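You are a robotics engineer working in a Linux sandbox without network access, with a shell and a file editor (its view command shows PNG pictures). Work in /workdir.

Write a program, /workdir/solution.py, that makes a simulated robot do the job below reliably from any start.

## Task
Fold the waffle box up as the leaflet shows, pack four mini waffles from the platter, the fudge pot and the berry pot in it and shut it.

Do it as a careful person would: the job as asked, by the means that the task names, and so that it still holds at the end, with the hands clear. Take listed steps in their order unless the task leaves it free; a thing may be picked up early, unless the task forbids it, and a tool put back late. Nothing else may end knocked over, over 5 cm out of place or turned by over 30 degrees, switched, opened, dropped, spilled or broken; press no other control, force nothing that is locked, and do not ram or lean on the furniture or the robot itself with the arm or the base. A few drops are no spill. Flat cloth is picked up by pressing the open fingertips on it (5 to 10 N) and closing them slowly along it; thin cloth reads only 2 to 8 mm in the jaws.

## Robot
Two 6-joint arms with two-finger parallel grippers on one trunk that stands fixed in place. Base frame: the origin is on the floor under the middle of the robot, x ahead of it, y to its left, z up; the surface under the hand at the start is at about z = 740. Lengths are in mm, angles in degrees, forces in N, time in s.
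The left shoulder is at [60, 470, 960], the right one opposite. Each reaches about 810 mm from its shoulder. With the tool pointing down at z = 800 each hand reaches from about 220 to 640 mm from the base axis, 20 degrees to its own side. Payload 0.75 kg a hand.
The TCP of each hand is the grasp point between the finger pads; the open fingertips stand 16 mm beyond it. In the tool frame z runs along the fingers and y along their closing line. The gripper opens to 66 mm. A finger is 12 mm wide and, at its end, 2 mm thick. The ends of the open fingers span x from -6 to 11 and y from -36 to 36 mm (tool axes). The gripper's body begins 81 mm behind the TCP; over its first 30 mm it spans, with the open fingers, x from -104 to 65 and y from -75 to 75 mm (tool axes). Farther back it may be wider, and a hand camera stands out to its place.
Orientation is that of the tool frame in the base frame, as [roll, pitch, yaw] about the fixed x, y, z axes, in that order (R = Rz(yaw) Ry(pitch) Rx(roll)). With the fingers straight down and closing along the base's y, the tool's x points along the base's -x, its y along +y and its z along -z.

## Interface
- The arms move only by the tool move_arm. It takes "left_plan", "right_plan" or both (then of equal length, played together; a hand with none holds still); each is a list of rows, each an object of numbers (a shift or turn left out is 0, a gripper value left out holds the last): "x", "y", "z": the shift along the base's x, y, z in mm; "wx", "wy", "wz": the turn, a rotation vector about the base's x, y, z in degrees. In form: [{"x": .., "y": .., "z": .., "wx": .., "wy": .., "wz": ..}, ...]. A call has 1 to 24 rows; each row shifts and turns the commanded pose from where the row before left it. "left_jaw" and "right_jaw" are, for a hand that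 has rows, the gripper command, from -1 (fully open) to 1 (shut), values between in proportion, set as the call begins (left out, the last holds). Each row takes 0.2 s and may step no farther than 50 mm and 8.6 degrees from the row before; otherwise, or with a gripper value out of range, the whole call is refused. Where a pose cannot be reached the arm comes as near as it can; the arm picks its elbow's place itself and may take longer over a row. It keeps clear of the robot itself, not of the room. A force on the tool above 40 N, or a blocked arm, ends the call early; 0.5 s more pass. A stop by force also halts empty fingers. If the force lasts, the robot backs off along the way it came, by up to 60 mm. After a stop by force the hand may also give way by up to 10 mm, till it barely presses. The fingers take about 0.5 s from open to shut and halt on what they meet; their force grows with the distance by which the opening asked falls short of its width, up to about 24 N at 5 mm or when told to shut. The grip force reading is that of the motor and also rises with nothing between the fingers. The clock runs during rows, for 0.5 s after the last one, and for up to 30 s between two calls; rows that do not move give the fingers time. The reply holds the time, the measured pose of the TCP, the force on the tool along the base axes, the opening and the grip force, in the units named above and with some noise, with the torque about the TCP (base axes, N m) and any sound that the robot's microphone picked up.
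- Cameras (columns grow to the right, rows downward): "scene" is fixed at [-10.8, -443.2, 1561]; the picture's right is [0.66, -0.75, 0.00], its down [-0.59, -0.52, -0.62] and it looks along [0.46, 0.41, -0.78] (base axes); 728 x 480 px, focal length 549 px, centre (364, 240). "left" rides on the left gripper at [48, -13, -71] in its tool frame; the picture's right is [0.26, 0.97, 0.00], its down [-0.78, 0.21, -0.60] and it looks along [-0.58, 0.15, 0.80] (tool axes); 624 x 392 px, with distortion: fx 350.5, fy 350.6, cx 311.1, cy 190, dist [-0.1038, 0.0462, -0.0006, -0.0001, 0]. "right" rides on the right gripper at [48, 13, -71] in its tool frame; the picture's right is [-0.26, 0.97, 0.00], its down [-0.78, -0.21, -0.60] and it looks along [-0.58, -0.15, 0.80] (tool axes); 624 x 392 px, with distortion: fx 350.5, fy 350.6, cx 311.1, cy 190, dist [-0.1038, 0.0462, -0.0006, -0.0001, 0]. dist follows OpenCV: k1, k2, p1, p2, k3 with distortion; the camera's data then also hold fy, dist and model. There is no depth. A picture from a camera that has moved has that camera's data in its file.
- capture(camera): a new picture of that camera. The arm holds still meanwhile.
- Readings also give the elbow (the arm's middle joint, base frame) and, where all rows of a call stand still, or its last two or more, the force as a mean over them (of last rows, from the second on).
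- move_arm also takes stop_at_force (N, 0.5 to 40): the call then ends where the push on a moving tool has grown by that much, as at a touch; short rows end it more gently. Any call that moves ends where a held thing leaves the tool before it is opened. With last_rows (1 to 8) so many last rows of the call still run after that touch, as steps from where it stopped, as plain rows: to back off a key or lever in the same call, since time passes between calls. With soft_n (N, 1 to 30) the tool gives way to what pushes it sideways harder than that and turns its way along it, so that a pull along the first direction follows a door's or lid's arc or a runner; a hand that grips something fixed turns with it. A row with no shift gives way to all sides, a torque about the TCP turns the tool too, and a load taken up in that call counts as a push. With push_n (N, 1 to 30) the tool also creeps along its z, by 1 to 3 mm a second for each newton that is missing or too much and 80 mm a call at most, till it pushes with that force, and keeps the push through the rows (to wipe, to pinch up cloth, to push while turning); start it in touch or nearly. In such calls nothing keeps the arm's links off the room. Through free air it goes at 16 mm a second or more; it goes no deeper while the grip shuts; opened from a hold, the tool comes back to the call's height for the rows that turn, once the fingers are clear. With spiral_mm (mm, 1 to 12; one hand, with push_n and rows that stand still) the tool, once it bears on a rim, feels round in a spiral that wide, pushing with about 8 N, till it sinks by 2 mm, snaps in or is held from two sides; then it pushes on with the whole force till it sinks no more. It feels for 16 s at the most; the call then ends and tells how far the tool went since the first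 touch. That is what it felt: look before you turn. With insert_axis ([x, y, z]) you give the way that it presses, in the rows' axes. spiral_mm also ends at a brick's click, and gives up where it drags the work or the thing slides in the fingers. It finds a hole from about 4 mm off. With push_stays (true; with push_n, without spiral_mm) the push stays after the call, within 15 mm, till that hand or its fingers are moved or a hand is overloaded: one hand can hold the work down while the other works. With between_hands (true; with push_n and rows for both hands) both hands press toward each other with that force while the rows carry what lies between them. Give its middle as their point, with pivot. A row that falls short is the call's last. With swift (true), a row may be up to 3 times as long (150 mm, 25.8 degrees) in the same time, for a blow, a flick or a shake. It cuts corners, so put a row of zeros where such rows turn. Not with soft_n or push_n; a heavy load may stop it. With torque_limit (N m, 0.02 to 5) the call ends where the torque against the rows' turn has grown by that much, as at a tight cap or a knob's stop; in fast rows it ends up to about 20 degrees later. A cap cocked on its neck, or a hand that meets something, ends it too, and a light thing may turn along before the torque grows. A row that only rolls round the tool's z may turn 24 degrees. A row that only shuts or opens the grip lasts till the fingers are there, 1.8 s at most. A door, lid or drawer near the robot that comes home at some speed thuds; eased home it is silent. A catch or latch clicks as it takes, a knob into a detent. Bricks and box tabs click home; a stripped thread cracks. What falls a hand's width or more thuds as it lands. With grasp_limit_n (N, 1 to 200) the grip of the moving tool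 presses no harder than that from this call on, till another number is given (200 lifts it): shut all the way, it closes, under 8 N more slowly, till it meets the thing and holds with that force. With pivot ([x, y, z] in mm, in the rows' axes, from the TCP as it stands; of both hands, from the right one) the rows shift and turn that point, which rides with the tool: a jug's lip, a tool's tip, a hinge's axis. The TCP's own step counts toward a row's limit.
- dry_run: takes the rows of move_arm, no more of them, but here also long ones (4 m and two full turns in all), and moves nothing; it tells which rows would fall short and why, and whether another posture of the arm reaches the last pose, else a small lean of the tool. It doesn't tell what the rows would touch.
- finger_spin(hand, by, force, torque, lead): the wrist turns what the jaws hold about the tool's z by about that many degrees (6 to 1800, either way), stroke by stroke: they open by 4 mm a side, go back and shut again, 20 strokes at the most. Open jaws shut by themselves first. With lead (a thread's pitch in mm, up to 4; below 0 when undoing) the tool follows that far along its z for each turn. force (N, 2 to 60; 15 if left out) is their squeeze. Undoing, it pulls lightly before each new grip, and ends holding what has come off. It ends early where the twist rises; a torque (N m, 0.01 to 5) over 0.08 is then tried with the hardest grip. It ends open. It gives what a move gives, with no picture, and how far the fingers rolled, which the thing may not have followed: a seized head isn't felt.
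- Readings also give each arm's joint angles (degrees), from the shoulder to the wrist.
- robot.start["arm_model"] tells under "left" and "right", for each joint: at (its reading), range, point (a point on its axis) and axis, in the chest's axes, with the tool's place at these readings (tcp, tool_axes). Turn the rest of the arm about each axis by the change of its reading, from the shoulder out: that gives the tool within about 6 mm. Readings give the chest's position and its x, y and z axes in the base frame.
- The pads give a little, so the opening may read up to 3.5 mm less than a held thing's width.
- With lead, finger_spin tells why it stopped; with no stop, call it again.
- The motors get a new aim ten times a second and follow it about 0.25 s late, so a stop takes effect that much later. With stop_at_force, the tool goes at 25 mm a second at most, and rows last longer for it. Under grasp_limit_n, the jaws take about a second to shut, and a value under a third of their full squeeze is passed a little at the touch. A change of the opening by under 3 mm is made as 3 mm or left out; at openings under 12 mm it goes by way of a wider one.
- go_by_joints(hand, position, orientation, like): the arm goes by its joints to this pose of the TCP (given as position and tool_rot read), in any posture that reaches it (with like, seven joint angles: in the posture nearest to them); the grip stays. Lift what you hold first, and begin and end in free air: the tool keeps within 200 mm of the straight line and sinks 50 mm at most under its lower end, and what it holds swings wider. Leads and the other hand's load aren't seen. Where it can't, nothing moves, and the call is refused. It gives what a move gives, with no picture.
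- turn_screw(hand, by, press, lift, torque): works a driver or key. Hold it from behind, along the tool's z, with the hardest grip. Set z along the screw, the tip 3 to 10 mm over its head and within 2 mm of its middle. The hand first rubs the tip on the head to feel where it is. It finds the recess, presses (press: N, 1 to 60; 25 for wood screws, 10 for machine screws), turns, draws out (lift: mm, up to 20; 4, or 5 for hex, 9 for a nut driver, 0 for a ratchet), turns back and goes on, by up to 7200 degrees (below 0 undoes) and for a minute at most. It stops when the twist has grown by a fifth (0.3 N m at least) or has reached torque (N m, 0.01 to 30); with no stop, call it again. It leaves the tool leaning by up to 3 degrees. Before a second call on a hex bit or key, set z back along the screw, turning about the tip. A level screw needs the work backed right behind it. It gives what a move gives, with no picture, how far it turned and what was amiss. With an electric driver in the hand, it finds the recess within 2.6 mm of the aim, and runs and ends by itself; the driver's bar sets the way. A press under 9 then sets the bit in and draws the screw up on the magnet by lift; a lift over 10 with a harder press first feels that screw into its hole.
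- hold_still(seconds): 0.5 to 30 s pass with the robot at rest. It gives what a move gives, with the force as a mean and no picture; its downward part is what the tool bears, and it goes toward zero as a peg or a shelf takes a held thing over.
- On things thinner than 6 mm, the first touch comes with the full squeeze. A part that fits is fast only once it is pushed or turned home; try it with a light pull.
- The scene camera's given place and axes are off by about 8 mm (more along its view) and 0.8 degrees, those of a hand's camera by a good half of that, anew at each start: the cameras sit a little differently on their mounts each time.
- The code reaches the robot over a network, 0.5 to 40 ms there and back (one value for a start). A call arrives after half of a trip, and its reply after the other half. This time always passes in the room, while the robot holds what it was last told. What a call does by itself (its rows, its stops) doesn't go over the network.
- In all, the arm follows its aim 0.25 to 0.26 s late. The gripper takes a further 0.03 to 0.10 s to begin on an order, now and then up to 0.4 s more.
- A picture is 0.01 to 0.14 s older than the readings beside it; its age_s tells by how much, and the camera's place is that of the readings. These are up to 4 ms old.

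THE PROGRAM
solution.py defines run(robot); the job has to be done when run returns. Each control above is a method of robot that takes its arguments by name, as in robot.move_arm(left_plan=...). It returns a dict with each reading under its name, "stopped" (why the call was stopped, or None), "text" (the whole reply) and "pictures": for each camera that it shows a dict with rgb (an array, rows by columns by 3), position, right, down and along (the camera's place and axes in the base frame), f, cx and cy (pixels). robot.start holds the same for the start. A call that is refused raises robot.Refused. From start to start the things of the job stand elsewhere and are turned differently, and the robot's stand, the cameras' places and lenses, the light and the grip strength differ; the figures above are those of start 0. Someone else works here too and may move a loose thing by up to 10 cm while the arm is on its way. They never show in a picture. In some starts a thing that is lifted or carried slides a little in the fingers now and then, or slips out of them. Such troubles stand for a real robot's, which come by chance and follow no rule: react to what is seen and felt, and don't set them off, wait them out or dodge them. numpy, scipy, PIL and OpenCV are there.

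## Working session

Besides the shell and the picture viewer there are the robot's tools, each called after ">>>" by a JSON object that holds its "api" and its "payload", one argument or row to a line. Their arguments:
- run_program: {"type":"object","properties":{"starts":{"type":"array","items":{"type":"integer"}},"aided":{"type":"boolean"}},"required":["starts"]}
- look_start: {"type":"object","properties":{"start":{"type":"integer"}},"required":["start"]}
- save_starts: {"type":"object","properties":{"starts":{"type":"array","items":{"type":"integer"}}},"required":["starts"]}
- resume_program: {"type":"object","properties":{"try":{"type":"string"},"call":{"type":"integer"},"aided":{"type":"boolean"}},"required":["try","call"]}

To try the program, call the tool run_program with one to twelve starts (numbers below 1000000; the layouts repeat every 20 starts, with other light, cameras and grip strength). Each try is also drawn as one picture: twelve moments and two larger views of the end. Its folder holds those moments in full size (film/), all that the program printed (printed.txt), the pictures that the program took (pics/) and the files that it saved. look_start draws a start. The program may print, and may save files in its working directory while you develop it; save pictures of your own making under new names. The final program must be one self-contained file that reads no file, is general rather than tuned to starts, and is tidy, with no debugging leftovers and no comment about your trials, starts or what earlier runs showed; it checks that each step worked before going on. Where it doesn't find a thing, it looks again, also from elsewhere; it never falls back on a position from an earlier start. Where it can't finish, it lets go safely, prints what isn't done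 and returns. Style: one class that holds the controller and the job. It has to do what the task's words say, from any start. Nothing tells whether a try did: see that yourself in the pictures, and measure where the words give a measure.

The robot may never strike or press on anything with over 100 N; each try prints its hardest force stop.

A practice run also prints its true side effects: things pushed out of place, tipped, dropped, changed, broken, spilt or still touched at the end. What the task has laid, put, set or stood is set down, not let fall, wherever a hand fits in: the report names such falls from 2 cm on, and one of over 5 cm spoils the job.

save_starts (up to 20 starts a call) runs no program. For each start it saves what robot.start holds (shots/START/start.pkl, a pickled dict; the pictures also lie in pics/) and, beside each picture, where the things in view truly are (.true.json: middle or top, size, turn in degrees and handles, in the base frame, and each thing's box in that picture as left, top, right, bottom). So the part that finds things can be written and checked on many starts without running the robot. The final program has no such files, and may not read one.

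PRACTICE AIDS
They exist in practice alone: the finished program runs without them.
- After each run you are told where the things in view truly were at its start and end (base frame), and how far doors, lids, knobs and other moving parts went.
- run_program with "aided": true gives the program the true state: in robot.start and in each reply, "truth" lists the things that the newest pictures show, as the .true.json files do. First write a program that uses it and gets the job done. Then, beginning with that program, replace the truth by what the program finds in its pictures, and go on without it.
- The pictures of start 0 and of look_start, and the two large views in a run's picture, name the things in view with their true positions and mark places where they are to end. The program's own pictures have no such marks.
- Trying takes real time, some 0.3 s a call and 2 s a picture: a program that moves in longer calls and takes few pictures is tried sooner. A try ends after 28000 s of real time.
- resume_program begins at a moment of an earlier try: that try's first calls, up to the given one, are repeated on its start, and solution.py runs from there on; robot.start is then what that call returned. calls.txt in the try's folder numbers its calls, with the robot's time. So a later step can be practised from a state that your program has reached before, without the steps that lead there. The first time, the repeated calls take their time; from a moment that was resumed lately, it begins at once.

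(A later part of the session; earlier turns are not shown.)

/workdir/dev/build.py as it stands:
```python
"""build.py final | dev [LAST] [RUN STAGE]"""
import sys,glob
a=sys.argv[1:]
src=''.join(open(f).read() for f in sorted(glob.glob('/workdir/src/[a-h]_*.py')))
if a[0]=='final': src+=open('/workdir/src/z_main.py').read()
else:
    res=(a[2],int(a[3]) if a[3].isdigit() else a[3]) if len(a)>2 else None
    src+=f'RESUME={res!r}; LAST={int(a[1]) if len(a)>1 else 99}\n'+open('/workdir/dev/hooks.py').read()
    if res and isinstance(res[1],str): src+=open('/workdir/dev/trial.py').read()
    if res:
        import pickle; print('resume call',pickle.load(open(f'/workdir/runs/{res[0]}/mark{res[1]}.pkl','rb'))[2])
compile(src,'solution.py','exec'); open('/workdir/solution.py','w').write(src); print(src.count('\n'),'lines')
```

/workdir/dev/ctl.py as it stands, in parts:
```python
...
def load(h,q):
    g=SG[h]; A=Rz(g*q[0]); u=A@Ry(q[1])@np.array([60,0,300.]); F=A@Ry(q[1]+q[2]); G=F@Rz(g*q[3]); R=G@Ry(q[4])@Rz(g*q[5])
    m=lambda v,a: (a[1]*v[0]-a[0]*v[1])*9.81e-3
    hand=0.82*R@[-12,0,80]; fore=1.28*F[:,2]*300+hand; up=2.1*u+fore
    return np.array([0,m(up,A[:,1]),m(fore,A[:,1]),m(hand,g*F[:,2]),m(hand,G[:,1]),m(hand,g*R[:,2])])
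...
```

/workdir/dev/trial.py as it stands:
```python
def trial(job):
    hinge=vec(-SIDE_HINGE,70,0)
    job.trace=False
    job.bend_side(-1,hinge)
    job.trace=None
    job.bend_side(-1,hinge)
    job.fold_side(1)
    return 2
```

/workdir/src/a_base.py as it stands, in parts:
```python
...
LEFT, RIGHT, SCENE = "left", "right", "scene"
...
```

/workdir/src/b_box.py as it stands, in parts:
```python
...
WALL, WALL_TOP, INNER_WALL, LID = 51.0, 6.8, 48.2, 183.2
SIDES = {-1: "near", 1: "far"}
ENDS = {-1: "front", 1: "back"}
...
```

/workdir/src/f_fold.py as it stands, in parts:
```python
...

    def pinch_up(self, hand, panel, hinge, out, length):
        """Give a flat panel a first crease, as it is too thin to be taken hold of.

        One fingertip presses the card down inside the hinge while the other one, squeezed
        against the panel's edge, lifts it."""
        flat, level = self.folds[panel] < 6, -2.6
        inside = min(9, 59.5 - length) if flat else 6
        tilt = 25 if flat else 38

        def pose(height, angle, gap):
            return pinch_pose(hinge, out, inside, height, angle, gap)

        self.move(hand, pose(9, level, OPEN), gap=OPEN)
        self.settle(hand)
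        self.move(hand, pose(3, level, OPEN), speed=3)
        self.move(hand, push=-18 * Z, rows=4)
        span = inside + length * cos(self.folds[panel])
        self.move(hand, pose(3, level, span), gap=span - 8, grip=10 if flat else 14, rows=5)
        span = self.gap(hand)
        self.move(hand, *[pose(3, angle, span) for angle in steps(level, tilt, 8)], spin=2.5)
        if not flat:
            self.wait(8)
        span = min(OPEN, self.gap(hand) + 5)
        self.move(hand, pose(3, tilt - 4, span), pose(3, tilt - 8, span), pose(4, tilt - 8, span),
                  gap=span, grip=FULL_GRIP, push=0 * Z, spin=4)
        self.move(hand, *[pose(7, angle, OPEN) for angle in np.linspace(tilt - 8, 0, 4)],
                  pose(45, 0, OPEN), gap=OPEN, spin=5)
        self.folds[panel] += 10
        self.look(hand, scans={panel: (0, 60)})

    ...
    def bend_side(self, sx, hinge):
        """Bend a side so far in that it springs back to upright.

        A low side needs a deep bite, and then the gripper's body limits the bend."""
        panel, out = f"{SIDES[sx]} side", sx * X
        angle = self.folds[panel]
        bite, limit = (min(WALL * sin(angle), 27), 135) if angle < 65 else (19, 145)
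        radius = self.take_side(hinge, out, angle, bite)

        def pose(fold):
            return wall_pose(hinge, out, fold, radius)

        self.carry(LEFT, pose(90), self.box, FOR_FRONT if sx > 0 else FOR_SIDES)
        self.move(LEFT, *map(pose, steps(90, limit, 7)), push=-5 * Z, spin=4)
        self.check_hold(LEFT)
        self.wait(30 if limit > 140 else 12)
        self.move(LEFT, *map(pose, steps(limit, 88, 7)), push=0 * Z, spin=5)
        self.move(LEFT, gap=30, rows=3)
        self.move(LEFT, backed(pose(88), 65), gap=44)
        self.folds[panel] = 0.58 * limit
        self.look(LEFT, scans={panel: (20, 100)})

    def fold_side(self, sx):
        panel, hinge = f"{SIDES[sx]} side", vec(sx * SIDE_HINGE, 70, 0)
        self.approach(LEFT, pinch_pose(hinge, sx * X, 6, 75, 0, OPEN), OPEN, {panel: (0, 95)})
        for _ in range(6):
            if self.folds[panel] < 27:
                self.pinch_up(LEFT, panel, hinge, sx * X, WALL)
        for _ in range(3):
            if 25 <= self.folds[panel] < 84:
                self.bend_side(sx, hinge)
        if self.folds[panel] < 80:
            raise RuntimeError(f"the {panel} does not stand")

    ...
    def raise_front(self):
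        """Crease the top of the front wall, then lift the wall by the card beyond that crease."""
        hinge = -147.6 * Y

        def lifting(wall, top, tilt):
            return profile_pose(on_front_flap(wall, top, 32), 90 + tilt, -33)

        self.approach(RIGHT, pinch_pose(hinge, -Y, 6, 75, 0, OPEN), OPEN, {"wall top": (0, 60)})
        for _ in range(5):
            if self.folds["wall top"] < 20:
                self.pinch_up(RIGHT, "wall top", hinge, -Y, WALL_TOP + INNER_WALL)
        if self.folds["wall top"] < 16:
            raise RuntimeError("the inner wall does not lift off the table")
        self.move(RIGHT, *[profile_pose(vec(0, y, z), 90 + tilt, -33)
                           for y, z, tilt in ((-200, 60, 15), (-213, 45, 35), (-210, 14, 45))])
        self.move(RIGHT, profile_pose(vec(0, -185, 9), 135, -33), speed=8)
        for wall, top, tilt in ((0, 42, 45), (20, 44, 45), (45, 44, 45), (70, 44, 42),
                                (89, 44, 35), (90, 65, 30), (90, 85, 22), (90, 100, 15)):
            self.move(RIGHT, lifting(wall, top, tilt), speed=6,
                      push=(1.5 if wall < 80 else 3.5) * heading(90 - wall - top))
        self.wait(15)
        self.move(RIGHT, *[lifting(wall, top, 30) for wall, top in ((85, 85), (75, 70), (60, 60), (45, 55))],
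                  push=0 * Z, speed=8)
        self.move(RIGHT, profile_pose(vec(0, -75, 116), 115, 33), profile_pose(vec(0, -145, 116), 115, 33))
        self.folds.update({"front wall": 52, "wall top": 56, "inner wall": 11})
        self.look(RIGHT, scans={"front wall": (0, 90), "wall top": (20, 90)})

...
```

```bash
cd /workdir; cat runs/087_start3/log.txt | cut -c1-170; cat runs/063_start3/solution.py; cat runs/063_start3/printed.txt | cut -c1-150 | head -30
```

```text
  #106 rep  l [-92.   70.6  46.2] [-157.5   70.3   46.2] g 65.5 0.0 F [-0.   0.7 -2.6] lag [ 1.  -0.4  1.8]
  #107 rep  l [-92.4  68.1   7. ] [-157.9   68.2    6.7] g 65.5 0.1 F [ 0.4 -0.4  1. ] lag [1.4 1.8 1.1]
  #108 rep  l [-92.1  68.9   6.6] [-157.6   68.6    6.8] g 65.5 0.1 F [ 0.6  1.5 -1.4] lag [1.1 1.3 1.3]
  #109 rep  l [-90.9  70.1   7.6] [-156.4   69.7    7.8] g 65.5 0.1 F [ 0.7 -0.3 -3.1] lag [-0.1  0.1  0.3]
  #110 rep  l [-88.8  69.5   4. ] [-154.3   69.2    3.8] g 65.5 0.1 F [-2.4  2.5  1.3] lag [-2.2  0.6 -0.9]
  #111 rep  l [-90.2  70.2   3.7] [-139.8   70.3    3.6] g 49.6 0.0 F [-2.   1.4  1.8] lag [ 0.5 -0.2 -0.6]
  #112 rep  l [-98.5  66.4  10.5] [-126.    66.5   10.3] g 27.5 26.5 F [-4.6  5.7 17.6] lag [-2.2  3.5 -7.4]
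  #113 rep  l [-90.2  68.7  30.2] g 2.0 25.2 F [-3.3  3.3  0.7] lag [ 0.   1.3 -1.1]
  #114 rep  l [-89.9  68.4  29.3] g 2.0 25.5 F [ 1.1 -1.   1. ] lag [-0.8  1.6 -0.7]
  #114 hold l gap 2.0 lag [-0.8  1.6 -0.7]
  #115 rep  l [-102.2   70.5   29.8] g 2.0 25.9 F [ 3.2 -3.2 -0.6] lag [-1.4  1.1 -1.1]
  #116 rep  l [-70.8  70.1  20.2] g 2.0 26.5 F [-2.2  1.4  7.3] lag [-1.  -0.1 -0.2]
  #116 hold l gap 2.0 lag [-1.  -0.1 -0.2]
  #118 rep  l [-92.   68.2  28.5] g 2.0 25.7 F [ 2.6 -2.9 -1.1] lag [0.3 1.8 0.2]
  #119 rep  l [-78.5  68.8  28.3] [-108.4   68.7   27.2] g 29.9 0.1 F [ 1.4 -3.  -2.7] lag [0.8 1.2 0.9]
  #120 rep  l [-74.7  70.2  92.4] [-118.5   70.1   90.9] g 43.8 0.1 F [-0.2 -0.9 -2.1] lag [ 1.7 -0.1  1.9]
  #122 t205 look l (384 73 -0) d(0.3 0.9 -0.2|0) N=80/80 295:5
  #131 hold l gap 2.0 lag [-0.2  1.  -0.2]
  #133 hold l gap 2.6 lag [ 0.3 -0.3 -2.7]
  #139 t257 look l (385 74 -0) d(0.1 0.3 -0.1|0) N=86/88 Nfe=-7/-1 Nbe=-7/0 283:31
  #142 t259 look l (385 74 -0) d(0.3 0.2 -0.1|0) Nbe=-7/-0 257:22
  #155 t275 look l (385 75 0) d(0.6 0.7 0.1|0) F=9/10 Nbe=-7/-0 236:12
  #169 t301 look l (381 75 1) d(0.2 0.5 0.7|0) F=28/27 Nbe=-7/-0 213:6
  #183 t327 look l (377 76 1) d(0.7 0.6 -0.2|0) F=40/39 Nbe=-7/-0 198:5
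  #193 hold l gap 2.0 lag [-2.4  0.1 -1.8]
  #195 hold l gap 2.0 lag [ 1.1  0.8 -1.1]
  #201 t361 look l (358 51 -9) d(0.1 0.8 0.2|0) F=80/80 Nbe=-7/-0 148:2
  #212 hold l gap 2.0 lag [-0.1  0.3  1.1]
  #214 hold l gap 2.6 lag [-2.1  0.  -1.7]
  #220 t414 look l (358 50 -8) d(-0.0 0.3 -0.2|0) F=86/83 Ffe=-8/-3 Nbe=-7/-0 Fbe=-8/0 144:9
  #231 hold l gap 2.0 lag [-0.4  1.3  1.9]
  #233 hold l gap 2.3 lag [-0.4 -1.3  0.6]
  #239 t467 look l (359 52 -8) d(-0.1 0.1 -0.1|0) Ffe=-8/-4 Nbe=-7/-0 Fbe=-8/0 148:7
== 2 #239 t467 folding the front ears in
  #243 t474 look l (359 52 -8) d(-0.3 0.1 -0.1|0) Ffe=-8/-1 Nbe=-7/-0 Fbe=-8/-0 140:7
  #249 t481 look r (359 52 -8) d(0.1 0.1 -0.1|0) Nbe=-7/-0 Fbe=-8/-0 169:5
  #255 hold r gap 2.0 lag [1.7 0.7 1.3]
  #257 hold r gap 2.0 lag [ 3.2 -1.5  1.2]
  #264 t535 look r (359 52 -8) d(0.6 0.8 -0.1|0) Nfe=-7/0 Nbe=-7/-1 Fbe=-8/-0 202:6
  #268 hold r gap 2.0 lag [ 0.4 -1.  -0.5]
  #270 hold r gap 2.0 lag [ 0.3 -1.4 -1.2]
== 3 #274 t584 raising the front wall
  #278 t591 look r (358 51 -8) d(0.2 0.5 -0.1|0) Nbe=-7/-0 Fbe=-8/-0 177:6
  #291 t606 look r (358 52 -8) d(0.2 0.5 -0.1|0) Nfe=87/87 Ffe=87/87 Nbe=-7/-0 176:5
  #304 t622 look r (358 52 -8) d(0.2 0.5 -0.1|0) Nbe=-7/-0 177:6
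  #317 t638 look r (358 51 -8) d(0.1 0.4 -0.1|0) Nbe=-7/-0 top=3/3 177:6
  #328 t652 look r (358 51 -8) d(0.1 0.3 -0.1|0) Nbe=-7/-0 177:5
  #341 t668 look r (358 51 -8) d(0.1 0.3 -0.1|0) Nbe=-7/-0 176:5
run:1295 attempt:1207 raise_front:1054 RuntimeError('the inner wall does not lift off the table')
  #342 peek end ([358.0, 51.0], -8.0, 0) N=86 Nfe=87 Ffe=87 Nbe=-7 top=4
import sys; sys.path.insert(0,'/workdir/dev')
from exp import *
def run(robot):
    d=Exp(robot,'/workdir/marks/b051.pkl'); cams=['right','scene']
    h='right'; out,flip=-90,True
    d.hold('left',0,58,d.pt(-90,37,180),20); d.sync('held',cams=cams)
    d.raise_panel(h,(0,-147.6),out,55,flip,'in',['scene'],tilts=(26,38,38),d0=4.5,T=6); d.sync('',cams=cams); d.mark('p')
    A=lambda *a:d.rollpose(h,*a,X=0)
    def O(al,ph,s):
        a=np.radians(al); b=np.radians(al+ph); return -96.7-50.9*np.cos(a)-s*np.cos(b)-1.5*np.sin(b),1.5+50.9*np.sin(a)+s*np.sin(b)-1.5*np.cos(b)
    d.move(right=A(-170,70,10,66),right_jaw=-1); d.move(right=A(-215,50,35,66)); d.move(right=A(-212,14,45,66)); d.move(right=A(-185,9,45,66),v=8); d.rep(h,'under',cams)
    for al,ph,t in ((0,42,45),(20,44,45),(45,44,45),(70,44,42),(89,44,35),(90,65,30),(90,85,22),(90,100,15)):
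        b=np.radians(al+ph); d.move(right=A(*O(al,ph,32),t,66),F={h:d.V(0,np.sin(b),np.cos(b))*(1.5 if al<80 else 3.5)},v=6); d.rep(h,(al,ph),cams)
    d.mark('q'); d.robot.hold_still(seconds=15)
    d.move(right=[A(*O(al,ph,32),30,66) for al,ph in ((85,85),(75,70),(60,60),(45,55))],F={h:(0,0,0)},v=8); d.rep(h,'rest',cams); d.mark('r')
  held (356.0,52.2,-8.9|0) Nfe=87 N=86 Nbe=-8 F=87 Fbe=-10
in sq0 r 1,-146,4 1,-201,2 F -1,-4,21 g 55.7 10
in tilt0 r 1,-145,5 1,-194,29 F -2,-6,22 g 54.5 7   (356.1,52.3,-8.7|0) in=15 top=17 Ffe=87 Nfe=87 N=86 Nbe=-8
  in back0 (356.1,52.3,-8.7|0) top=4 Ffe=87 Nfe=87 N=86 Nbe=-8
in sq1 r 0,-143,4 0,-201,2 F 0,-3,21 g 57.4 13
in tilt1 r 0,-144,6 0,-186,39 F -1,-5,22 g 53.4 7   (356.2,52.4,-8.6|0) in=14 top=32 Nfe=87 N=86 Nbe=-8 F=87
  in back1 (356.1,52.3,-8.7|0) top=14 Ffe=87 Nfe=87 N=86 Nbe=-8
in sq2 r -1,-143,4 -0,-199,2 F -1,-1,21 g 55.4 10
in tilt2 r -0,-142,6 0,-184,38 F -2,-4,22 g 52.8 3   (356.0,52.4,-8.5|0) in=13 top=44 Nfe=87 N=86 Nbe=-8 F=87
  in back2 (355.9,52.4,-8.5|0) top=22 Ffe=87 Nfe=87 N=86 Nbe=-8
   (355.9,52.4,-8.5|0) top=22 Ffe=87 Nfe=87 N=86 Nbe=-8
MARK p063 call 235
  WARN right [ 43.  19. 120.  49.  24.   9.] [ -3.  -1.   5.  17.  -3. -19.]
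  WARN right [ 40.  18. 125.  69.  24. -13.] [ -3.  -1.   5.  20.  -0. -22.]
  WARN right [ 39.  22. 128.  92.  26. -38.] [ -2.   3.   3.  23.   2. -25.]
  WARN right [ 37.  26. 130. 109.  32. -57.] [ -2.   4.   2.  16.   6. -19.]
under r 0,-138,57 -0,-184,10 F -1,-3,2 g 65.8 0   (355.9,52.4,-8.5|0) top=22 Ffe=87 Nfe=87 N=86 Nbe=-8
(0, 42) r -0,-125,69 -0,-172,23 F 0,-1,-4 g 65.8 0   (355.9,52.4,-8.5|0) in=3 top=28 fw=5 Ffe=87 Nfe=87 N=86 Nbe=-8
(20, 44) r 0,-114,92 0,-161,45 F 1,-1,-6 g 66.1 1   (356.1,52.3,-8.7|0) in=4 top=31 fw=21 Ffe=87 Nfe=87 N=86 Nbe=-8
(45, 44) r 0,-88,115 0,-135,69 F 0,-1,-4 g 66.1 1   (356.1,52.3,-8.7|0) in=6 top=37 fw=44 Ffe=87 Nfe=87 N=86 Nbe=-8
(70, 44) r 0,-55,125 0,-104,81 F -1,-5,2 g 65.8 1   (356.1,52.6,-8.6|0) in=6 top=36 fw=68 Ffe=87 Nfe=87 N=86 Nbe=-8
(89, 44) r 1,-23,116 1,-76,78 F -1,-5,4 g 65.8 0   (356.2,52.6,-8.6|0) in=6 top=36 fw=89 Ffe=90 N=86 Nfe=90 Nbe=-8 F=87 Fbe=-10
(90, 65) r 1,-11,102 1,-67,69 F -2,-6,5 g 65.8 0   (356.2,52.6,-8.6|0) in=10 top=54 fw=91 N=86 Nbe=-8 F=87 Fbe=-10
(90, 85) r 1,-3,84 1,-64,59 F -3,-6,5 g 65.8 0   (356.2,52.6,-8.6|0) in=11 top=75 fw=91 N=88 Nbe=-8 F=88 Fbe=-10
(90, 100) r 1,-1,69 1,-63,52 F -1,-4,6 g 65.2 0   (356.2,52.6,-8.6|0) in=11 top=91 fw=90 N=89 F=89 Nbe=-8 Fbe=-10
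MARK q063 call 265
rest r 1,-71,103 1,-128,70 F 2,5,-2 g 65.8 0   (356.0,52.6,-8.5|0) top=56 fw=52 Ffe=88 N=86 Nbe=-8 F=87 Nfe=87
MARK r063 call 269
```

```bash
cd /workdir; python3 - <<'E'
s=open('src/f_fold.py').read()
s=s.replace('''    def pinch_up(self, hand, panel, hinge, out, length):
        """Give a flat panel a first crease, as it is too thin to be taken hold of.

        One fingertip presses the card down inside the hinge while the other one, squeezed
        against the panel's edge, lifts it."""
        flat, level = self.folds[panel] < 6, -2.6
''','''    def crease(self, hand, panel, hinge, out, length, angle):
        """Pinch a flat panel, which is too thin to be taken hold of, till it stands at `angle`."""
        for count in range(6):
            if self.folds[panel] < angle:
                self.pinch_up(hand, panel, hinge, out, length, count == 0 and self.folds[panel] < 6)
        if self.folds[panel] < angle - 4:
            raise RuntimeError(f"the {panel} does not lift off the table")

    def pinch_up(self, hand, panel, hinge, out, length, flat):
        """Press one fingertip down inside a hinge and lift the panel's edge with the other."""
        level = -2.6
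''')
s=s.replace('''        for _ in range(6):
            if self.folds[panel] < 27:
                self.pinch_up(LEFT, panel, hinge, sx * X, WALL)
        for _ in range(3):
            if 25 <= self.folds[panel] < 84:
''','''        self.crease(LEFT, panel, hinge, sx * X, WALL, 27)
        for _ in range(3):
            if 23 <= self.folds[panel] < 84:
''')
s=s.replace('''        for _ in range(5):
            if self.folds["wall top"] < 20:
                self.pinch_up(RIGHT, "wall top", hinge, -Y, WALL_TOP + INNER_WALL)
        if self.folds["wall top"] < 16:
            raise RuntimeError("the inner wall does not lift off the table")
''','''        self.crease(RIGHT, "wall top", hinge, -Y, WALL_TOP + INNER_WALL, 20)
''')
s=s.replace('''        self.folds[panel] = 0.58 * limit
''','''        self.folds[panel] = 0.595 * limit
        if limit > 140:
            self.folds.update({f"{SIDES[sx]} {end} ear": -7 for end in ENDS.values()})
''')
open('src/f_fold.py','w').write(s)
E
python3 dev/build.py dev 0
```

```text
1300 lines
```

>>> {"api": "run_program", "payload": {
  "starts": [0,4,7,9,12,13],
  "aided": true
}}

```text
start 0: the program ran to its end; ended at 65 s after 36 calls; force stops 0; side effects: none; picture: runs/088_start0/film.png
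truly, at the start (base frame, mm): waffle box middle [478.0, 57.0, 741.0], turned 1.0 degrees; mini waffle middle [482.0, -252.0, 758.0], turned -79.0 degrees; waffle box inside top [478.0, 59.0, 743.0], turned 1.0 degrees; mini waffle middle [417.0, -353.0, 758.0], turned -80.0 degrees; mini waffle middle [501.0, -334.0, 758.0], turned -74.0 degrees; mini waffle middle [398.0, -272.0, 758.0], turned -75.0 degrees; fudge pot middle [566.0, -233.0, 764.0], turned -68.0 degrees; berry pot middle [585.0, -315.0, 764.0], turned -88.0 degrees; waffle box left side middle [361.0, 55.0, 741.0], turned to 0.0 degrees (shut 90.0, open 0.0); waffle box left front ear middle [363.0, -67.0, 741.0], turned to -0.0 degrees (shut 90.0, open 0.0); waffle box left back ear middle [359.0, 177.0, 741.0], turned to 0.0 degrees (shut 90.0, open 0.0); waffle box front wall middle [480.0, -65.0, 741.0], turned to -0.0 degrees (shut 90.0, open 0.0); waffle box wall top middle [480.0, -94.0, 741.0], turned to -0.0 degrees (shut 90.0, open 0.0); waffle box back wall middle [476.0, 179.0, 741.0], turned to -0.0 degrees (shut 90.0, open 0.0); waffle box inner wall middle [481.0, -123.0, 741.0], turned to 0.0 degrees (shut 90.0, open 0.0); platter middle [490.0, -293.0, 744.0], turned -77.0 degrees
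truly, at the end (base frame, mm): waffle box middle [478.0, 57.0, 741.0], turned 1.0 degrees; mini waffle middle [482.0, -252.0, 758.0], turned -79.0 degrees; waffle box inside top [478.0, 59.0, 743.0], turned 1.0 degrees; mini waffle middle [417.0, -353.0, 758.0], turned -80.0 degrees; mini waffle middle [501.0, -334.0, 758.0], turned -74.0 degrees; mini waffle middle [398.0, -272.0, 758.0], turned -75.0 degrees; fudge pot middle [566.0, -233.0, 764.0], turned -68.0 degrees; berry pot middle [585.0, -315.0, 764.0], turned -88.0 degrees; waffle box left lid wing middle [367.0, 298.0, 741.0], turned to 0.0 degrees (shut 90.0, open 0.0); waffle box lid flap middle [472.0, 409.0, 741.0], turned to 0.0 degrees (shut 90.0, open 0.0); waffle box lid middle [474.0, 296.0, 741.0], turned to 0.0 degrees (shut 90.0, open 0.0); platter middle [490.0, -293.0, 744.0], turned -77.0 degrees; waffle box left back ear middle [359.0, 177.0, 741.0], turned to 0.0 degrees (shut 90.0, open 0.0); waffle box back wall middle [476.0, 179.0, 741.0], turned to -0.0 degrees (shut 90.0, open 0.0); waffle box right lid wing middle [581.0, 301.0, 741.0], turned to 0.0 degrees (shut 90.0, open 0.0); waffle box inner wall middle [481.0, -123.0, 741.0], turned to 0.0 degrees (shut 90.0, open 0.0)
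truly, parts that move: waffle box left side turns from 90 (shut) to 0 (open) degrees: 0 at the start, 0 to 0 on the way, 0 at the end; waffle box left front ear turns from 90 (shut) to 0 (open) degrees: -0 at the start, -0 to -0 on the way, -0 at the end; waffle box left back ear turns from 90 (shut) to 0 (open) degrees: 0 at the start, 0 to 0 on the way, 0 at the end; waffle box front wall turns from 90 (shut) to 0 (open) degrees: -0 at the start, -0 to -0 on the way, -0 at the end; waffle box wall top turns from 90 (shut) to 0 (open) degrees: -0 at the start, -0 to -0 on the way, -0 at the end; waffle box back wall turns from 90 (shut) to 0 (open) degrees: -0 at the start, -0 to -0 on the way, -0 at the end; waffle box inner wall turns from 90 (shut) to 0 (open) degrees: 0 at the start, 0 to 0 on the way, 0 at the end; waffle box left lid wing turns from 90 (shut) to 0 (open) degrees: 0 at the start, 0 to 0 on the way, 0 at the end
done

start 4: the program ran to its end; ended at 66 s after 36 calls; force stops 0; side effects: none; picture: runs/088_start4/film.png
truly, at the start (base frame, mm): waffle box middle [448.0, 82.0, 741.0], turned -8.0 degrees; mini waffle middle [487.0, -230.0, 758.0], turned -97.0 degrees; waffle box inside top [448.0, 84.0, 743.0], turned -8.0 degrees; mini waffle middle [393.0, -305.0, 758.0], turned -98.0 degrees; mini waffle middle [401.0, -221.0, 758.0], turned -93.0 degrees; mini waffle middle [479.0, -313.0, 758.0], turned -92.0 degrees; fudge pot middle [573.0, -238.0, 764.0], turned -86.0 degrees; berry pot middle [565.0, -321.0, 764.0], turned -106.0 degrees; waffle box left side middle [332.0, 99.0, 741.0], turned to 0.0 degrees (shut 90.0, open 0.0); waffle box left front ear middle [314.0, -22.0, 741.0], turned to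 -0.0 degrees (shut 90.0, open 0.0); platter middle [482.0, -271.0, 744.0], turned -95.0 degrees; waffle box front wall middle [430.0, -39.0, 741.0], turned to -0.0 degrees (shut 90.0, open 0.0); waffle box wall top middle [426.0, -68.0, 741.0], turned to -0.0 degrees (shut 90.0, open 0.0); waffle box inner wall middle [421.0, -96.0, 741.0], turned to 0.0 degrees (shut 90.0, open 0.0); waffle box left back ear middle [350.0, 219.0, 741.0], turned to 0.0 degrees (shut 90.0, open 0.0); waffle box back wall middle [466.0, 203.0, 741.0], turned to -0.0 degrees (shut 90.0, open 0.0)
truly, at the end (base frame, mm): waffle box middle [448.0, 82.0, 741.0], turned -8.0 degrees; mini waffle middle [487.0, -230.0, 758.0], turned -97.0 degrees; waffle box inside top [448.0, 84.0, 743.0], turned -8.0 degrees; mini waffle middle [393.0, -305.0, 758.0], turned -98.0 degrees; mini waffle middle [401.0, -221.0, 758.0], turned -93.0 degrees; mini waffle middle [479.0, -313.0, 758.0], turned -92.0 degrees; fudge pot middle [573.0, -238.0, 764.0], turned -86.0 degrees; berry pot middle [565.0, -321.0, 764.0], turned -106.0 degrees; waffle box left lid wing middle [377.0, 338.0, 741.0], turned to 0.0 degrees (shut 90.0, open 0.0); waffle box lid flap middle [499.0, 430.0, 741.0], turned to 0.0 degrees (shut 90.0, open 0.0); waffle box lid middle [483.0, 319.0, 741.0], turned to 0.0 degrees (shut 90.0, open 0.0); waffle box left back ear middle [350.0, 219.0, 741.0], turned to 0.0 degrees (shut 90.0, open 0.0); platter middle [482.0, -271.0, 744.0], turned -95.0 degrees; waffle box back wall middle [466.0, 203.0, 741.0], turned to -0.0 degrees (shut 90.0, open 0.0); waffle box right lid wing middle [589.0, 306.0, 741.0], turned to 0.0 degrees (shut 90.0, open 0.0); waffle box left side middle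 [332.0, 99.0, 741.0], turned to 0.0 degrees (shut 90.0, open 0.0)
truly, parts that move: waffle box left side turns from 90 (shut) to 0 (open) degrees: 0 at the start, 0 to 0 on the way, 0 at the end; waffle box left front ear turns from 90 (shut) to 0 (open) degrees: -0 at the start, -0 to -0 on the way, -0 at the end; waffle box front wall turns from 90 (shut) to 0 (open) degrees: -0 at the start, -0 to -0 on the way, -0 at the end; waffle box wall top turns from 90 (shut) to 0 (open) degrees: -0 at the start, -0 to -0 on the way, -0 at the end; waffle box inner wall turns from 90 (shut) to 0 (open) degrees: 0 at the start, 0 to 0 on the way, 0 at the end; waffle box left back ear turns from 90 (shut) to 0 (open) degrees: 0 at the start, 0 to 0 on the way, 0 at the end; waffle box back wall turns from 90 (shut) to 0 (open) degrees: -0 at the start, -0 to -0 on the way, -0 at the end; waffle box left lid wing turns from 90 (shut) to 0 (open) degrees: 0 at the start, 0 to 0 on the way, 0 at the end
done

start 7: the program ran to its end; ended at 66 s after 36 calls; force stops 0; side effects: none; picture: runs/088_start7/film.png
truly, at the start (base frame, mm): waffle box middle [439.0, 25.0, 741.0], turned 20.0 degrees; mini waffle middle [343.0, -276.0, 758.0], turned -80.0 degrees; waffle box inside top [439.0, 27.0, 743.0], turned 20.0 degrees; mini waffle middle [355.0, -359.0, 758.0], turned -85.0 degrees; mini waffle middle [440.0, -347.0, 758.0], turned -79.0 degrees; mini waffle middle [428.0, -264.0, 758.0], turned -84.0 degrees; fudge pot middle [513.0, -252.0, 764.0], turned -73.0 degrees; berry pot middle [525.0, -335.0, 764.0], turned -93.0 degrees; waffle box left side middle [329.0, -15.0, 741.0], turned to 0.0 degrees (shut 90.0, open 0.0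); waffle box left front ear middle [372.0, -130.0, 741.0], turned to -0.0 degrees (shut 90.0, open 0.0); waffle box left back ear middle [287.0, 99.0, 741.0], turned to 0.0 degrees (shut 90.0, open 0.0); waffle box front wall middle [482.0, -89.0, 741.0], turned to -0.0 degrees (shut 90.0, open 0.0); waffle box back wall middle [397.0, 140.0, 741.0], turned to -0.0 degrees (shut 90.0, open 0.0); waffle box wall top middle [492.0, -116.0, 741.0], turned to -0.0 degrees (shut 90.0, open 0.0); waffle box inner wall middle [502.0, -143.0, 741.0], turned to 0.0 degrees (shut 90.0, open 0.0); platter middle [433.0, -306.0, 744.0], turned -82.0 degrees
truly, at the end (base frame, mm): waffle box middle [439.0, 25.0, 741.0], turned 20.0 degrees; mini waffle middle [343.0, -276.0, 758.0], turned -80.0 degrees; waffle box inside top [439.0, 27.0, 743.0], turned 20.0 degrees; mini waffle middle [355.0, -359.0, 758.0], turned -85.0 degrees; mini waffle middle [440.0, -347.0, 758.0], turned -79.0 degrees; mini waffle middle [428.0, -264.0, 758.0], turned -84.0 degrees; fudge pot middle [513.0, -252.0, 764.0], turned -73.0 degrees; berry pot middle [525.0, -335.0, 764.0], turned -93.0 degrees; waffle box lid flap middle [316.0, 355.0, 741.0], turned to 0.0 degrees (shut 90.0, open 0.0); platter middle [433.0, -306.0, 744.0], turned -82.0 degrees; waffle box lid middle [356.0, 250.0, 741.0], turned to 0.0 degrees (shut 90.0, open 0.0); waffle box right lid wing middle [455.0, 290.0, 741.0], turned to 0.0 degrees (shut 90.0, open 0.0); waffle box left lid wing middle [254.0, 216.0, 741.0], turned to 0.0 degrees (shut 90.0, open 0.0); waffle box back wall middle [397.0, 140.0, 741.0], turned to -0.0 degrees (shut 90.0, open 0.0); waffle box left front ear middle [372.0, -130.0, 741.0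], turned to -0.0 degrees (shut 90.0, open 0.0); waffle box right back ear middle [506.0, 180.0, 741.0], turned to 0.0 degrees (shut 90.0, open 0.0)
truly, parts that move: waffle box left side turns from 90 (shut) to 0 (open) degrees: 0 at the start, 0 to 0 on the way, 0 at the end; waffle box left front ear turns from 90 (shut) to 0 (open) degrees: -0 at the start, -0 to -0 on the way, -0 at the end; waffle box left back ear turns from 90 (shut) to 0 (open) degrees: 0 at the start, 0 to 0 on the way, 0 at the end; waffle box front wall turns from 90 (shut) to 0 (open) degrees: -0 at the start, -0 to -0 on the way, -0 at the end; waffle box back wall turns from 90 (shut) to 0 (open) degrees: -0 at the start, -0 to -0 on the way, -0 at the end; waffle box wall top turns from 90 (shut) to 0 (open) degrees: -0 at the start, -0 to -0 on the way, -0 at the end; waffle box inner wall turns from 90 (shut) to 0 (open) degrees: 0 at the start, 0 to 0 on the way, 0 at the end; waffle box lid flap turns from 90 (shut) to 0 (open) degrees: 0 at the start, 0 to 0 on the way, 0 at the end
done

start 9: the program ran to its end; ended at 66 s after 36 calls; force stops 0; side effects: none; picture: runs/088_start9/film.png
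truly, at the start (base frame, mm): waffle box middle [380.0, 55.0, 741.0], turned -30.0 degrees; mini waffle middle [431.0, -255.0, 758.0], turned -86.0 degrees; waffle box inside top [381.0, 57.0, 743.0], turned -30.0 degrees; mini waffle middle [345.0, -264.0, 758.0], turned -82.0 degrees; mini waffle middle [354.0, -348.0, 758.0], turned -87.0 degrees; mini waffle middle [439.0, -339.0, 758.0], turned -81.0 degrees; fudge pot middle [516.0, -246.0, 764.0], turned -75.0 degrees; berry pot middle [525.0, -330.0, 764.0], turned -95.0 degrees; waffle box front wall middle [319.0, -51.0, 741.0], turned to -0.0 degrees (shut 90.0, open 0.0); waffle box wall top middle [305.0, -76.0, 741.0], turned to -0.0 degrees (shut 90.0, open 0.0); waffle box inner wall middle [291.0, -100.0, 741.0], turned to 0.0 degrees (shut 90.0, open 0.0); waffle box left side middle [279.0, 114.0, 741.0], turned to 0.0 degrees (shut 90.0, open 0.0); waffle box left front ear middle [218.0, 7.0, 741.0], turned to -0.0 degrees (shut 90.0, open 0.0); waffle box right side middle [482.0, -3.0, 741.0], turned to 0.0 degrees (shut 90.0, open 0.0); waffle box right front ear middle [420.0, -109.0, 741.0], turned to -0.0 degrees (shut 90.0, open 0.0); platter middle [434.0, -297.0, 744.0], turned -84.0 degrees
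truly, at the end (base frame, mm): waffle box middle [380.0, 55.0, 741.0], turned -30.0 degrees; mini waffle middle [431.0, -255.0, 758.0], turned -86.0 degrees; waffle box inside top [381.0, 57.0, 743.0], turned -30.0 degrees; mini waffle middle [345.0, -264.0, 758.0], turned -82.0 degrees; mini waffle middle [354.0, -348.0, 758.0], turned -87.0 degrees; mini waffle middle [439.0, -339.0, 758.0], turned -81.0 degrees; fudge pot middle [516.0, -246.0, 764.0], turned -75.0 degrees; berry pot middle [525.0, -330.0, 764.0], turned -95.0 degrees; waffle box left lid wing middle [409.0, 319.0, 741.0], turned to 0.0 degrees (shut 90.0, open 0.0); platter middle [434.0, -297.0, 744.0], turned -84.0 degrees; waffle box left back ear middle [340.0, 219.0, 741.0], turned to 0.0 degrees (shut 90.0, open 0.0); waffle box lid middle [500.0, 262.0, 741.0], turned to 0.0 degrees (shut 90.0, open 0.0); waffle box lid flap middle [556.0, 360.0, 741.0], turned to 0.0 degrees (shut 90.0, open 0.0); waffle box back wall middle [441.0, 161.0, 741.0], turned to -0.0 degrees (shut 90.0, open 0.0); waffle box left side middle [279.0, 114.0, 741.0], turned to 0.0 degrees (shut 90.0, open 0.0); waffle box inner wall middle [291.0, -100.0, 741.0], turned to 0.0 degrees (shut 90.0, open 0.0)
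truly, parts that move: waffle box front wall turns from 90 (shut) to 0 (open) degrees: -0 at the start, -0 to -0 on the way, -0 at the end; waffle box wall top turns from 90 (shut) to 0 (open) degrees: -0 at the start, -0 to -0 on the way, -0 at the end; waffle box inner wall turns from 90 (shut) to 0 (open) degrees: 0 at the start, 0 to 0 on the way, 0 at the end; waffle box left side turns from 90 (shut) to 0 (open) degrees: 0 at the start, 0 to 0 on the way, 0 at the end; waffle box left front ear turns from 90 (shut) to 0 (open) degrees: -0 at the start, -0 to -0 on the way, -0 at the end; waffle box right side turns from 90 (shut) to 0 (open) degrees: 0 at the start, 0 to 0 on the way, 0 at the end; waffle box right front ear turns from 90 (shut) to 0 (open) degrees: -0 at the start, -0 to -0 on the way, -0 at the end; waffle box left lid wing turns from 90 (shut) to 0 (open) degrees: 0 at the start, 0 to 0 on the way, 0 at the end
done

start 12: the program ran to its end; ended at 66 s after 36 calls; force stops 0; side effects: none; picture: runs/088_start12/film.png
truly, at the start (base frame, mm): waffle box middle [449.0, 68.0, 741.0], turned -27.0 degrees; mini waffle middle [426.0, -326.0, 758.0], turned -93.0 degrees; waffle box inside top [449.0, 70.0, 743.0], turned -27.0 degrees; mini waffle middle [341.0, -316.0, 758.0], turned -99.0 degrees; mini waffle middle [350.0, -233.0, 758.0], turned -94.0 degrees; mini waffle middle [435.0, -242.0, 758.0], turned -98.0 degrees; fudge pot middle [521.0, -252.0, 764.0], turned -87.0 degrees; berry pot middle [512.0, -335.0, 764.0], turned -107.0 degrees; platter middle [430.0, -284.0, 744.0], turned -96.0 degrees; waffle box left front ear middle [288.0, 13.0, 741.0], turned to -0.0 degrees (shut 90.0, open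 0.0); waffle box left side middle [345.0, 122.0, 741.0], turned to 0.0 degrees (shut 90.0, open 0.0); waffle box front wall middle [393.0, -41.0, 741.0], turned to -0.0 degrees (shut 90.0, open 0.0); waffle box wall top middle [379.0, -66.0, 741.0], turned to -0.0 degrees (shut 90.0, open 0.0); waffle box inner wall middle [366.0, -92.0, 741.0], turned to 0.0 degrees (shut 90.0, open 0.0); waffle box right front ear middle [496.0, -94.0, 741.0], turned to -0.0 degrees (shut 90.0, open 0.0); waffle box left back ear middle [400.0, 230.0, 741.0], turned to 0.0 degrees (shut 90.0, open 0.0)
truly, at the end (base frame, mm): waffle box middle [449.0, 68.0, 741.0], turned -27.0 degrees; mini waffle middle [426.0, -326.0, 758.0], turned -93.0 degrees; waffle box inside top [449.0, 70.0, 743.0], turned -27.0 degrees; mini waffle middle [341.0, -316.0, 758.0], turned -99.0 degrees; mini waffle middle [350.0, -233.0, 758.0], turned -94.0 degrees; mini waffle middle [435.0, -242.0, 758.0], turned -98.0 degrees; fudge pot middle [521.0, -252.0, 764.0], turned -87.0 degrees; berry pot middle [512.0, -335.0, 764.0], turned -107.0 degrees; platter middle [430.0, -284.0, 744.0], turned -96.0 degrees; waffle box left lid wing middle [465.0, 333.0, 741.0], turned to 0.0 degrees (shut 90.0, open 0.0); waffle box left back ear middle [400.0, 230.0, 741.0], turned to 0.0 degrees (shut 90.0, open 0.0); waffle box lid middle [558.0, 281.0, 741.0], turned to 0.0 degrees (shut 90.0, open 0.0); waffle box lid flap middle [610.0, 381.0, 741.0], turned to 0.0 degrees (shut 90.0, open 0.0); waffle box left side middle [345.0, 122.0, 741.0], turned to 0.0 degrees (shut 90.0, open 0.0); waffle box back wall middle [505.0, 177.0, 741.0], turned to -0.0 degrees (shut 90.0, open 0.0); waffle box inner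 wall middle [366.0, -92.0, 741.0], turned to 0.0 degrees (shut 90.0, open 0.0)
truly, parts that move: waffle box left front ear turns from 90 (shut) to 0 (open) degrees: -0 at the start, -0 to -0 on the way, -0 at the end; waffle box left side turns from 90 (shut) to 0 (open) degrees: 0 at the start, 0 to 0 on the way, 0 at the end; waffle box front wall turns from 90 (shut) to 0 (open) degrees: -0 at the start, -0 to -0 on the way, -0 at the end; waffle box wall top turns from 90 (shut) to 0 (open) degrees: -0 at the start, -0 to -0 on the way, -0 at the end; waffle box inner wall turns from 90 (shut) to 0 (open) degrees: 0 at the start, 0 to 0 on the way, 0 at the end; waffle box right front ear turns from 90 (shut) to 0 (open) degrees: -0 at the start, -0 to -0 on the way, -0 at the end; waffle box left back ear turns from 90 (shut) to 0 (open) degrees: 0 at the start, 0 to 0 on the way, 0 at the end; waffle box left lid wing turns from 90 (shut) to 0 (open) degrees: 0 at the start, 0 to 0 on the way, 0 at the end
done

start 13: the program ran to its end; ended at 66 s after 36 calls; force stops 0; side effects: none; picture: runs/088_start13/film.png
truly, at the start (base frame, mm): waffle box middle [448.0, 97.0, 741.0], turned -8.0 degrees; mini waffle middle [378.0, -224.0, 758.0], turned -106.0 degrees; waffle box inside top [449.0, 99.0, 743.0], turned -8.0 degrees; mini waffle middle [460.0, -250.0, 758.0], turned -110.0 degrees; mini waffle middle [352.0, -304.0, 758.0], turned -111.0 degrees; mini waffle middle [434.0, -330.0, 758.0], turned -105.0 degrees; fudge pot middle [542.0, -277.0, 764.0], turned -99.0 degrees; berry pot middle [516.0, -357.0, 764.0], turned -119.0 degrees; waffle box left front ear middle [316.0, -9.0, 741.0], turned to -0.0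 degrees (shut 90.0, open 0.0); waffle box front wall middle [432.0, -24.0, 741.0], turned to -0.0 degrees (shut 90.0, open 0.0); waffle box wall top middle [429.0, -53.0, 741.0], turned to -0.0 degrees (shut 90.0, open 0.0); waffle box inner wall middle [425.0, -81.0, 741.0], turned to 0.0 degrees (shut 90.0, open 0.0); waffle box left side middle [332.0, 112.0, 741.0], turned to 0.0 degrees (shut 90.0, open 0.0); platter middle [446.0, -290.0, 744.0], turned -108.0 degrees; waffle box right front ear middle [548.0, -40.0, 741.0], turned to -0.0 degrees (shut 90.0, open 0.0); waffle box right side middle [565.0, 81.0, 741.0], turned to 0.0 degrees (shut 90.0, open 0.0)
truly, at the end (base frame, mm): waffle box middle [448.0, 97.0, 741.0], turned -8.0 degrees; mini waffle middle [378.0, -224.0, 758.0], turned -106.0 degrees; waffle box inside top [449.0, 99.0, 743.0], turned -8.0 degrees; mini waffle middle [460.0, -250.0, 758.0], turned -110.0 degrees; mini waffle middle [352.0, -304.0, 758.0], turned -111.0 degrees; mini waffle middle [434.0, -330.0, 758.0], turned -105.0 degrees; fudge pot middle [542.0, -277.0, 764.0], turned -99.0 degrees; berry pot middle [516.0, -357.0, 764.0], turned -119.0 degrees; waffle box left lid wing middle [374.0, 352.0, 741.0], turned to 0.0 degrees (shut 90.0, open 0.0); platter middle [446.0, -290.0, 744.0], turned -108.0 degrees; waffle box lid middle [480.0, 334.0, 741.0], turned to 0.0 degrees (shut 90.0, open 0.0); waffle box left back ear middle [348.0, 233.0, 741.0], turned to 0.0 degrees (shut 90.0, open 0.0); waffle box lid flap middle [495.0, 446.0, 741.0], turned to 0.0 degrees (shut 90.0, open 0.0); waffle box back wall middle [465.0, 218.0, 741.0], turned to -0.0 degrees (shut 90.0, open 0.0); waffle box right lid wing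 middle [587.0, 323.0, 741.0], turned to 0.0 degrees (shut 90.0, open 0.0); waffle box left side middle [332.0, 112.0, 741.0], turned to 0.0 degrees (shut 90.0, open 0.0)
truly, parts that move: waffle box left front ear turns from 90 (shut) to 0 (open) degrees: -0 at the start, -0 to -0 on the way, -0 at the end; waffle box front wall turns from 90 (shut) to 0 (open) degrees: -0 at the start, -0 to -0 on the way, -0 at the end; waffle box wall top turns from 90 (shut) to 0 (open) degrees: -0 at the start, -0 to -0 on the way, -0 at the end; waffle box inner wall turns from 90 (shut) to 0 (open) degrees: 0 at the start, 0 to 0 on the way, 0 at the end; waffle box left side turns from 90 (shut) to 0 (open) degrees: 0 at the start, 0 to 0 on the way, 0 at the end; waffle box right front ear turns from 90 (shut) to 0 (open) degrees: -0 at the start, -0 to -0 on the way, -0 at the end; waffle box right side turns from 90 (shut) to 0 (open) degrees: 0 at the start, 0 to 0 on the way, 0 at the end; waffle box left lid wing turns from 90 (shut) to 0 (open) degrees: 0 at the start, 0 to 0 on the way, 0 at the end
done
```

```bash
cd /workdir; grep -h "cal\|Error" runs/088*/log.txt runs/089*/log.txt runs/09*/log.txt | cut -c1-230; ls -ld --time-style=full-iso runs/08[89]* runs/09*; stat -c '%w %y %n' runs/088*/log.txt
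```

```text
  cal d(1.4 -1.9 -0.1|0) [-0.1  1.3  0.8 -0.1 -0.8 -1.3  0.8  0.2  3.9 -0.7 -1.   0.1 -0.  -4.6 -0.   0.2  0.1] [-0.3 -1.5  0.4  0.3  0.6 -0.9 -0.4  0.1  2.2 -0.6  0.   2.2  1.2 -6.5  0.2 -0.2 -0. ] [ 8.5  4.6 -5.6  0.2  0.2 -0.4]
  cal d(-6.1 3.4 -0.3|0) [-0.2 -2.4  0.2  0.5  0.6  1.1 -0.3 -0.3 -4.3  2.5  1.5 -1.9  1.6 -3.6 -0.2  0.1 -0.1] [ 0.2  2.2 -0.2  0.6  0.1 -0.5  0.4 -0.3  1.8  1.9  1.4 -1.2 -2.4  3.1 -0.2 -0.2  0.1] [-2.   5.5  1.9  0.6 -0.1 -0.1]
  cal d(0.1 -4.2 -0.1|0) [-0.1  0.4 -0.7 -0.1 -0.1  0.2  0.   0.2  0.9 -1.2  4.4 -7.7 -0.2  8.9  0.  -0.1 -0.1] [ 0.3 -0.5 -0.7  0.4 -0.3 -1.3  0.1  0.3  2.3  1.8 -0.3  1.7  0.3  7.1  0.3  0.1 -0. ] [-3.8  2.2 -0.4 -0.3  0.1 -0.3]
  cal d(-1.8 -0.9 -0.3|0) [ 0.  -0.6 -0.5  0.   0.4 -0.1 -0.6  0.3  0.1  0.1 -1.9 -0.7  5.4  0.6 -0.3 -0.  -0. ] [-0.1  0.4  0.5  0.1  0.3 -0.  -0.1 -0.  -0.2  0.5 -0.2  8.1  1.7 -9.4 -0.1  0.2 -0. ] [ 1.5  2.9 -2.9  0.1 -0.8  0.1
  cal d(6.2 -2.5 0.4|0) [ 0.1  0.1 -0.3 -0.3  0.1 -0.5  0.2 -0.1  1.9 -1.8  2.  -6.8  4.1 10.3  0.5  0.1 -0.1] [ -0.1  -0.2   0.7  -0.2  -0.1   0.5   0.1   0.1  -1.9  -1.4  -4.  -10.    0.6   3.4   0.   -0.3  -0.2] [-0.8  1.1  4.4
  cal d(0.6 -2.7 -0.2|0) [ 0.1  0.7 -1.4 -0.2  0.2 -0.3 -0.2 -0.2  1.9 -0.4  1.9 -3.6  8.1  7.2 -0.4  0.2 -0.2] [-0.1 -0.5 -0.5  0.2  0.3 -0.3 -0.1 -0.2  0.   1.  -0.2 -4.  -1.8  4.3  0.1 -0.4 -0. ] [-0.6 -4.3 -0.6  0.2 -0.2  0.6]
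drwxr-xr-x 4 agent agent 4096 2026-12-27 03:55:00.998039315 +0000 runs/088_start0
drwxr-xr-x 4 agent agent 4096 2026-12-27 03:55:29.778038022 +0000 runs/088_start12
drwxr-xr-x 4 agent agent 4096 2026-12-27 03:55:00.114039355 +0000 runs/088_start13
drwxr-xr-x 4 agent agent 4096 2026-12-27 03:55:28.998038057 +0000 runs/088_start4
drwxr-xr-x 4 agent agent 4096 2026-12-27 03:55:01.606039288 +0000 runs/088_start7
drwxr-xr-x 4 agent agent 4096 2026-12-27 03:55:02.734039237 +0000 runs/088_start9
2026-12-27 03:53:44.128025694 +0000 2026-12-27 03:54:53.042039672 +0000 runs/088_start0/log.txt
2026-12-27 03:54:19.795017597 +0000 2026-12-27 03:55:22.062038369 +0000 runs/088_start12/log.txt
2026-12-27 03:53:42.915243042 +0000 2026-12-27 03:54:52.686039688 +0000 runs/088_start13/log.txt
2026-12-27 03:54:17.267049322 +0000 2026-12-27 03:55:20.562038436 +0000 runs/088_start4/log.txt
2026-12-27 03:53:43.241864259 +0000 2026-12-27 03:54:53.622039646 +0000 runs/088_start7/log.txt
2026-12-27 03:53:45.590355733 +0000 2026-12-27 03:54:55.082039581 +0000 runs/088_start9/log.txtgrep: runs/089*/log.txt: No such file or directory
grep: runs/09*/log.txt: No such file or directory
ls: cannot access 'runs/09*': No such file or directory
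```

```bash
cd /workdir; cat dev/off.py; python3 - <<'E'
import pickle
s=pickle.load(open('/workdir/runs/088_start4/cal35.pkl','rb'))
print(len(s), {k:(v if k!='truth' else len(v)) for k,v in s[1].items()})
E
ls runs/088_start4/pics | head -50 | tr '\n' ' '; cat runs/088_start4/pics/007_left.json
```

```text
# offline helpers for the real program
import sys,pickle,json,glob,time
sys.path.insert(0,'/workdir/dev')
import numpy as np
np.set_printoptions(precision=2,suppress=True,linewidth=200)
for f in sorted(glob.glob('/workdir/src/[a-d]_*.py')): exec(compile(open(f).read(),f,'exec'))
def mk(name,raw,joints=None,gap=66,last={}):
    p=SimpleNamespace(name=name,eye=vec(*raw['position']),axes=Rotation.from_matrix(np.column_stack([raw[k] for k in ('right','down','along')])).as_matrix(),focal=vec(raw['f'],raw.get('fy',raw['f'])),centre=vec(raw['cx'],raw['cy']),distortion=vec(*raw.get('dist',(0,)*5)),joints=joints,rgb=raw['rgb'])
    t=p.tone=tones(raw['rgb'])
    if name!='scene': hide_fingers(p,gap)
    g=palette(p,t)
    if g is not None: last[name]=g
    table,warm=last[name]; p.tone=((t-table)/vec(warm,warm,1)).astype(np.float32); p.warm=warm
    return p
def overlay(p,state,scale=1):
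    cam=aimed(p,state); im=p.rgb.copy(); card=posed_card(state)
    if scale!=1: im=cv2.resize(im,None,fx=scale,fy=scale,interpolation=cv2.INTER_CUBIC)
    for u in project(cam,card.rim):
        if abs(u).max()<3000: cv2.circle(im,tuple(int(v) for v in ((u+.5)*scale-.5)*8),6,(255,0,0),-1,cv2.LINE_AA,3)
    return im
def show(ims,cols=3,out='/tmp/m.png'):
    from PIL import Image
    h=max(i.shape[0] for i in ims); w=max(i.shape[1] for i in ims); W=np.zeros((h*((len(ims)+cols-1)//cols),w*cols,3),np.uint8)
    for k,i in enumerate(ims): W[k//cols*h:k//cols*h+i.shape[0],k%cols*w:k%cols*w+i.shape[1]]=i
    Image.fromarray(W).save(out)
15 {'name': 'left', 'eye': array([360.1,  18.8, 988.1]), 'axes': array([[-0.56574368, -0.76045496,  0.31881398],
       [-0.54609587,  0.6352314 ,  0.5461322 ],
       [-0.61782958,  0.13486784, -0.77465946]]), 'focal': array([350.5, 350.6]), 'centre': array([311.1, 190. ]), 'distortion': array([-1.038e-01,  4.620e-02, -6.000e-04, -1.000e-04,  0.000e+00]), 'joints': array([  65.7,   27.4,   90. ,  -52.6,   57.7, -156.9]), 'n': 6, 'palette': (array([-0.20121011, -0.05478334,  5.2602167 ], dtype=float32), np.float64(0.4127294570207596)), 'gap': 65.9, 'truth': 16}
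000_left.json 000_left.png 000_right.json 000_right.png 000_scene.json 000_scene.png 003_scene.json 003_scene.png 007_left.json 007_left.png 010_left.json 010_left.png 012_left.json 012_left.png 015_left.json 015_left.png 017_left.json 017_left.png 021_left.json 021_left.png 023_left.json 023_left.png 027_right.json 027_right.png 030_right.json 030_right.png 032_right.json 032_right.png 035_right.json 035_right.png 037_right.json 037_right.png 040_right.json 040_right.png 042_right.json 042_right.png 045_scene.json 045_scene.png {"position": [360.1, 18.8, 988.1], "right": [-0.5657, -0.5461, -0.6178], "down": [-0.7605, 0.6353, 0.1349], "along": [0.3188, 0.5461, -0.7746], "f": 350.5, "cx": 311.1, "cy": 190.0, "fy": 350.6, "dist": [-0.1038, 0.0462, -0.0006, -0.0001, 0], "model": "radial", "age_s": 0.097}
```

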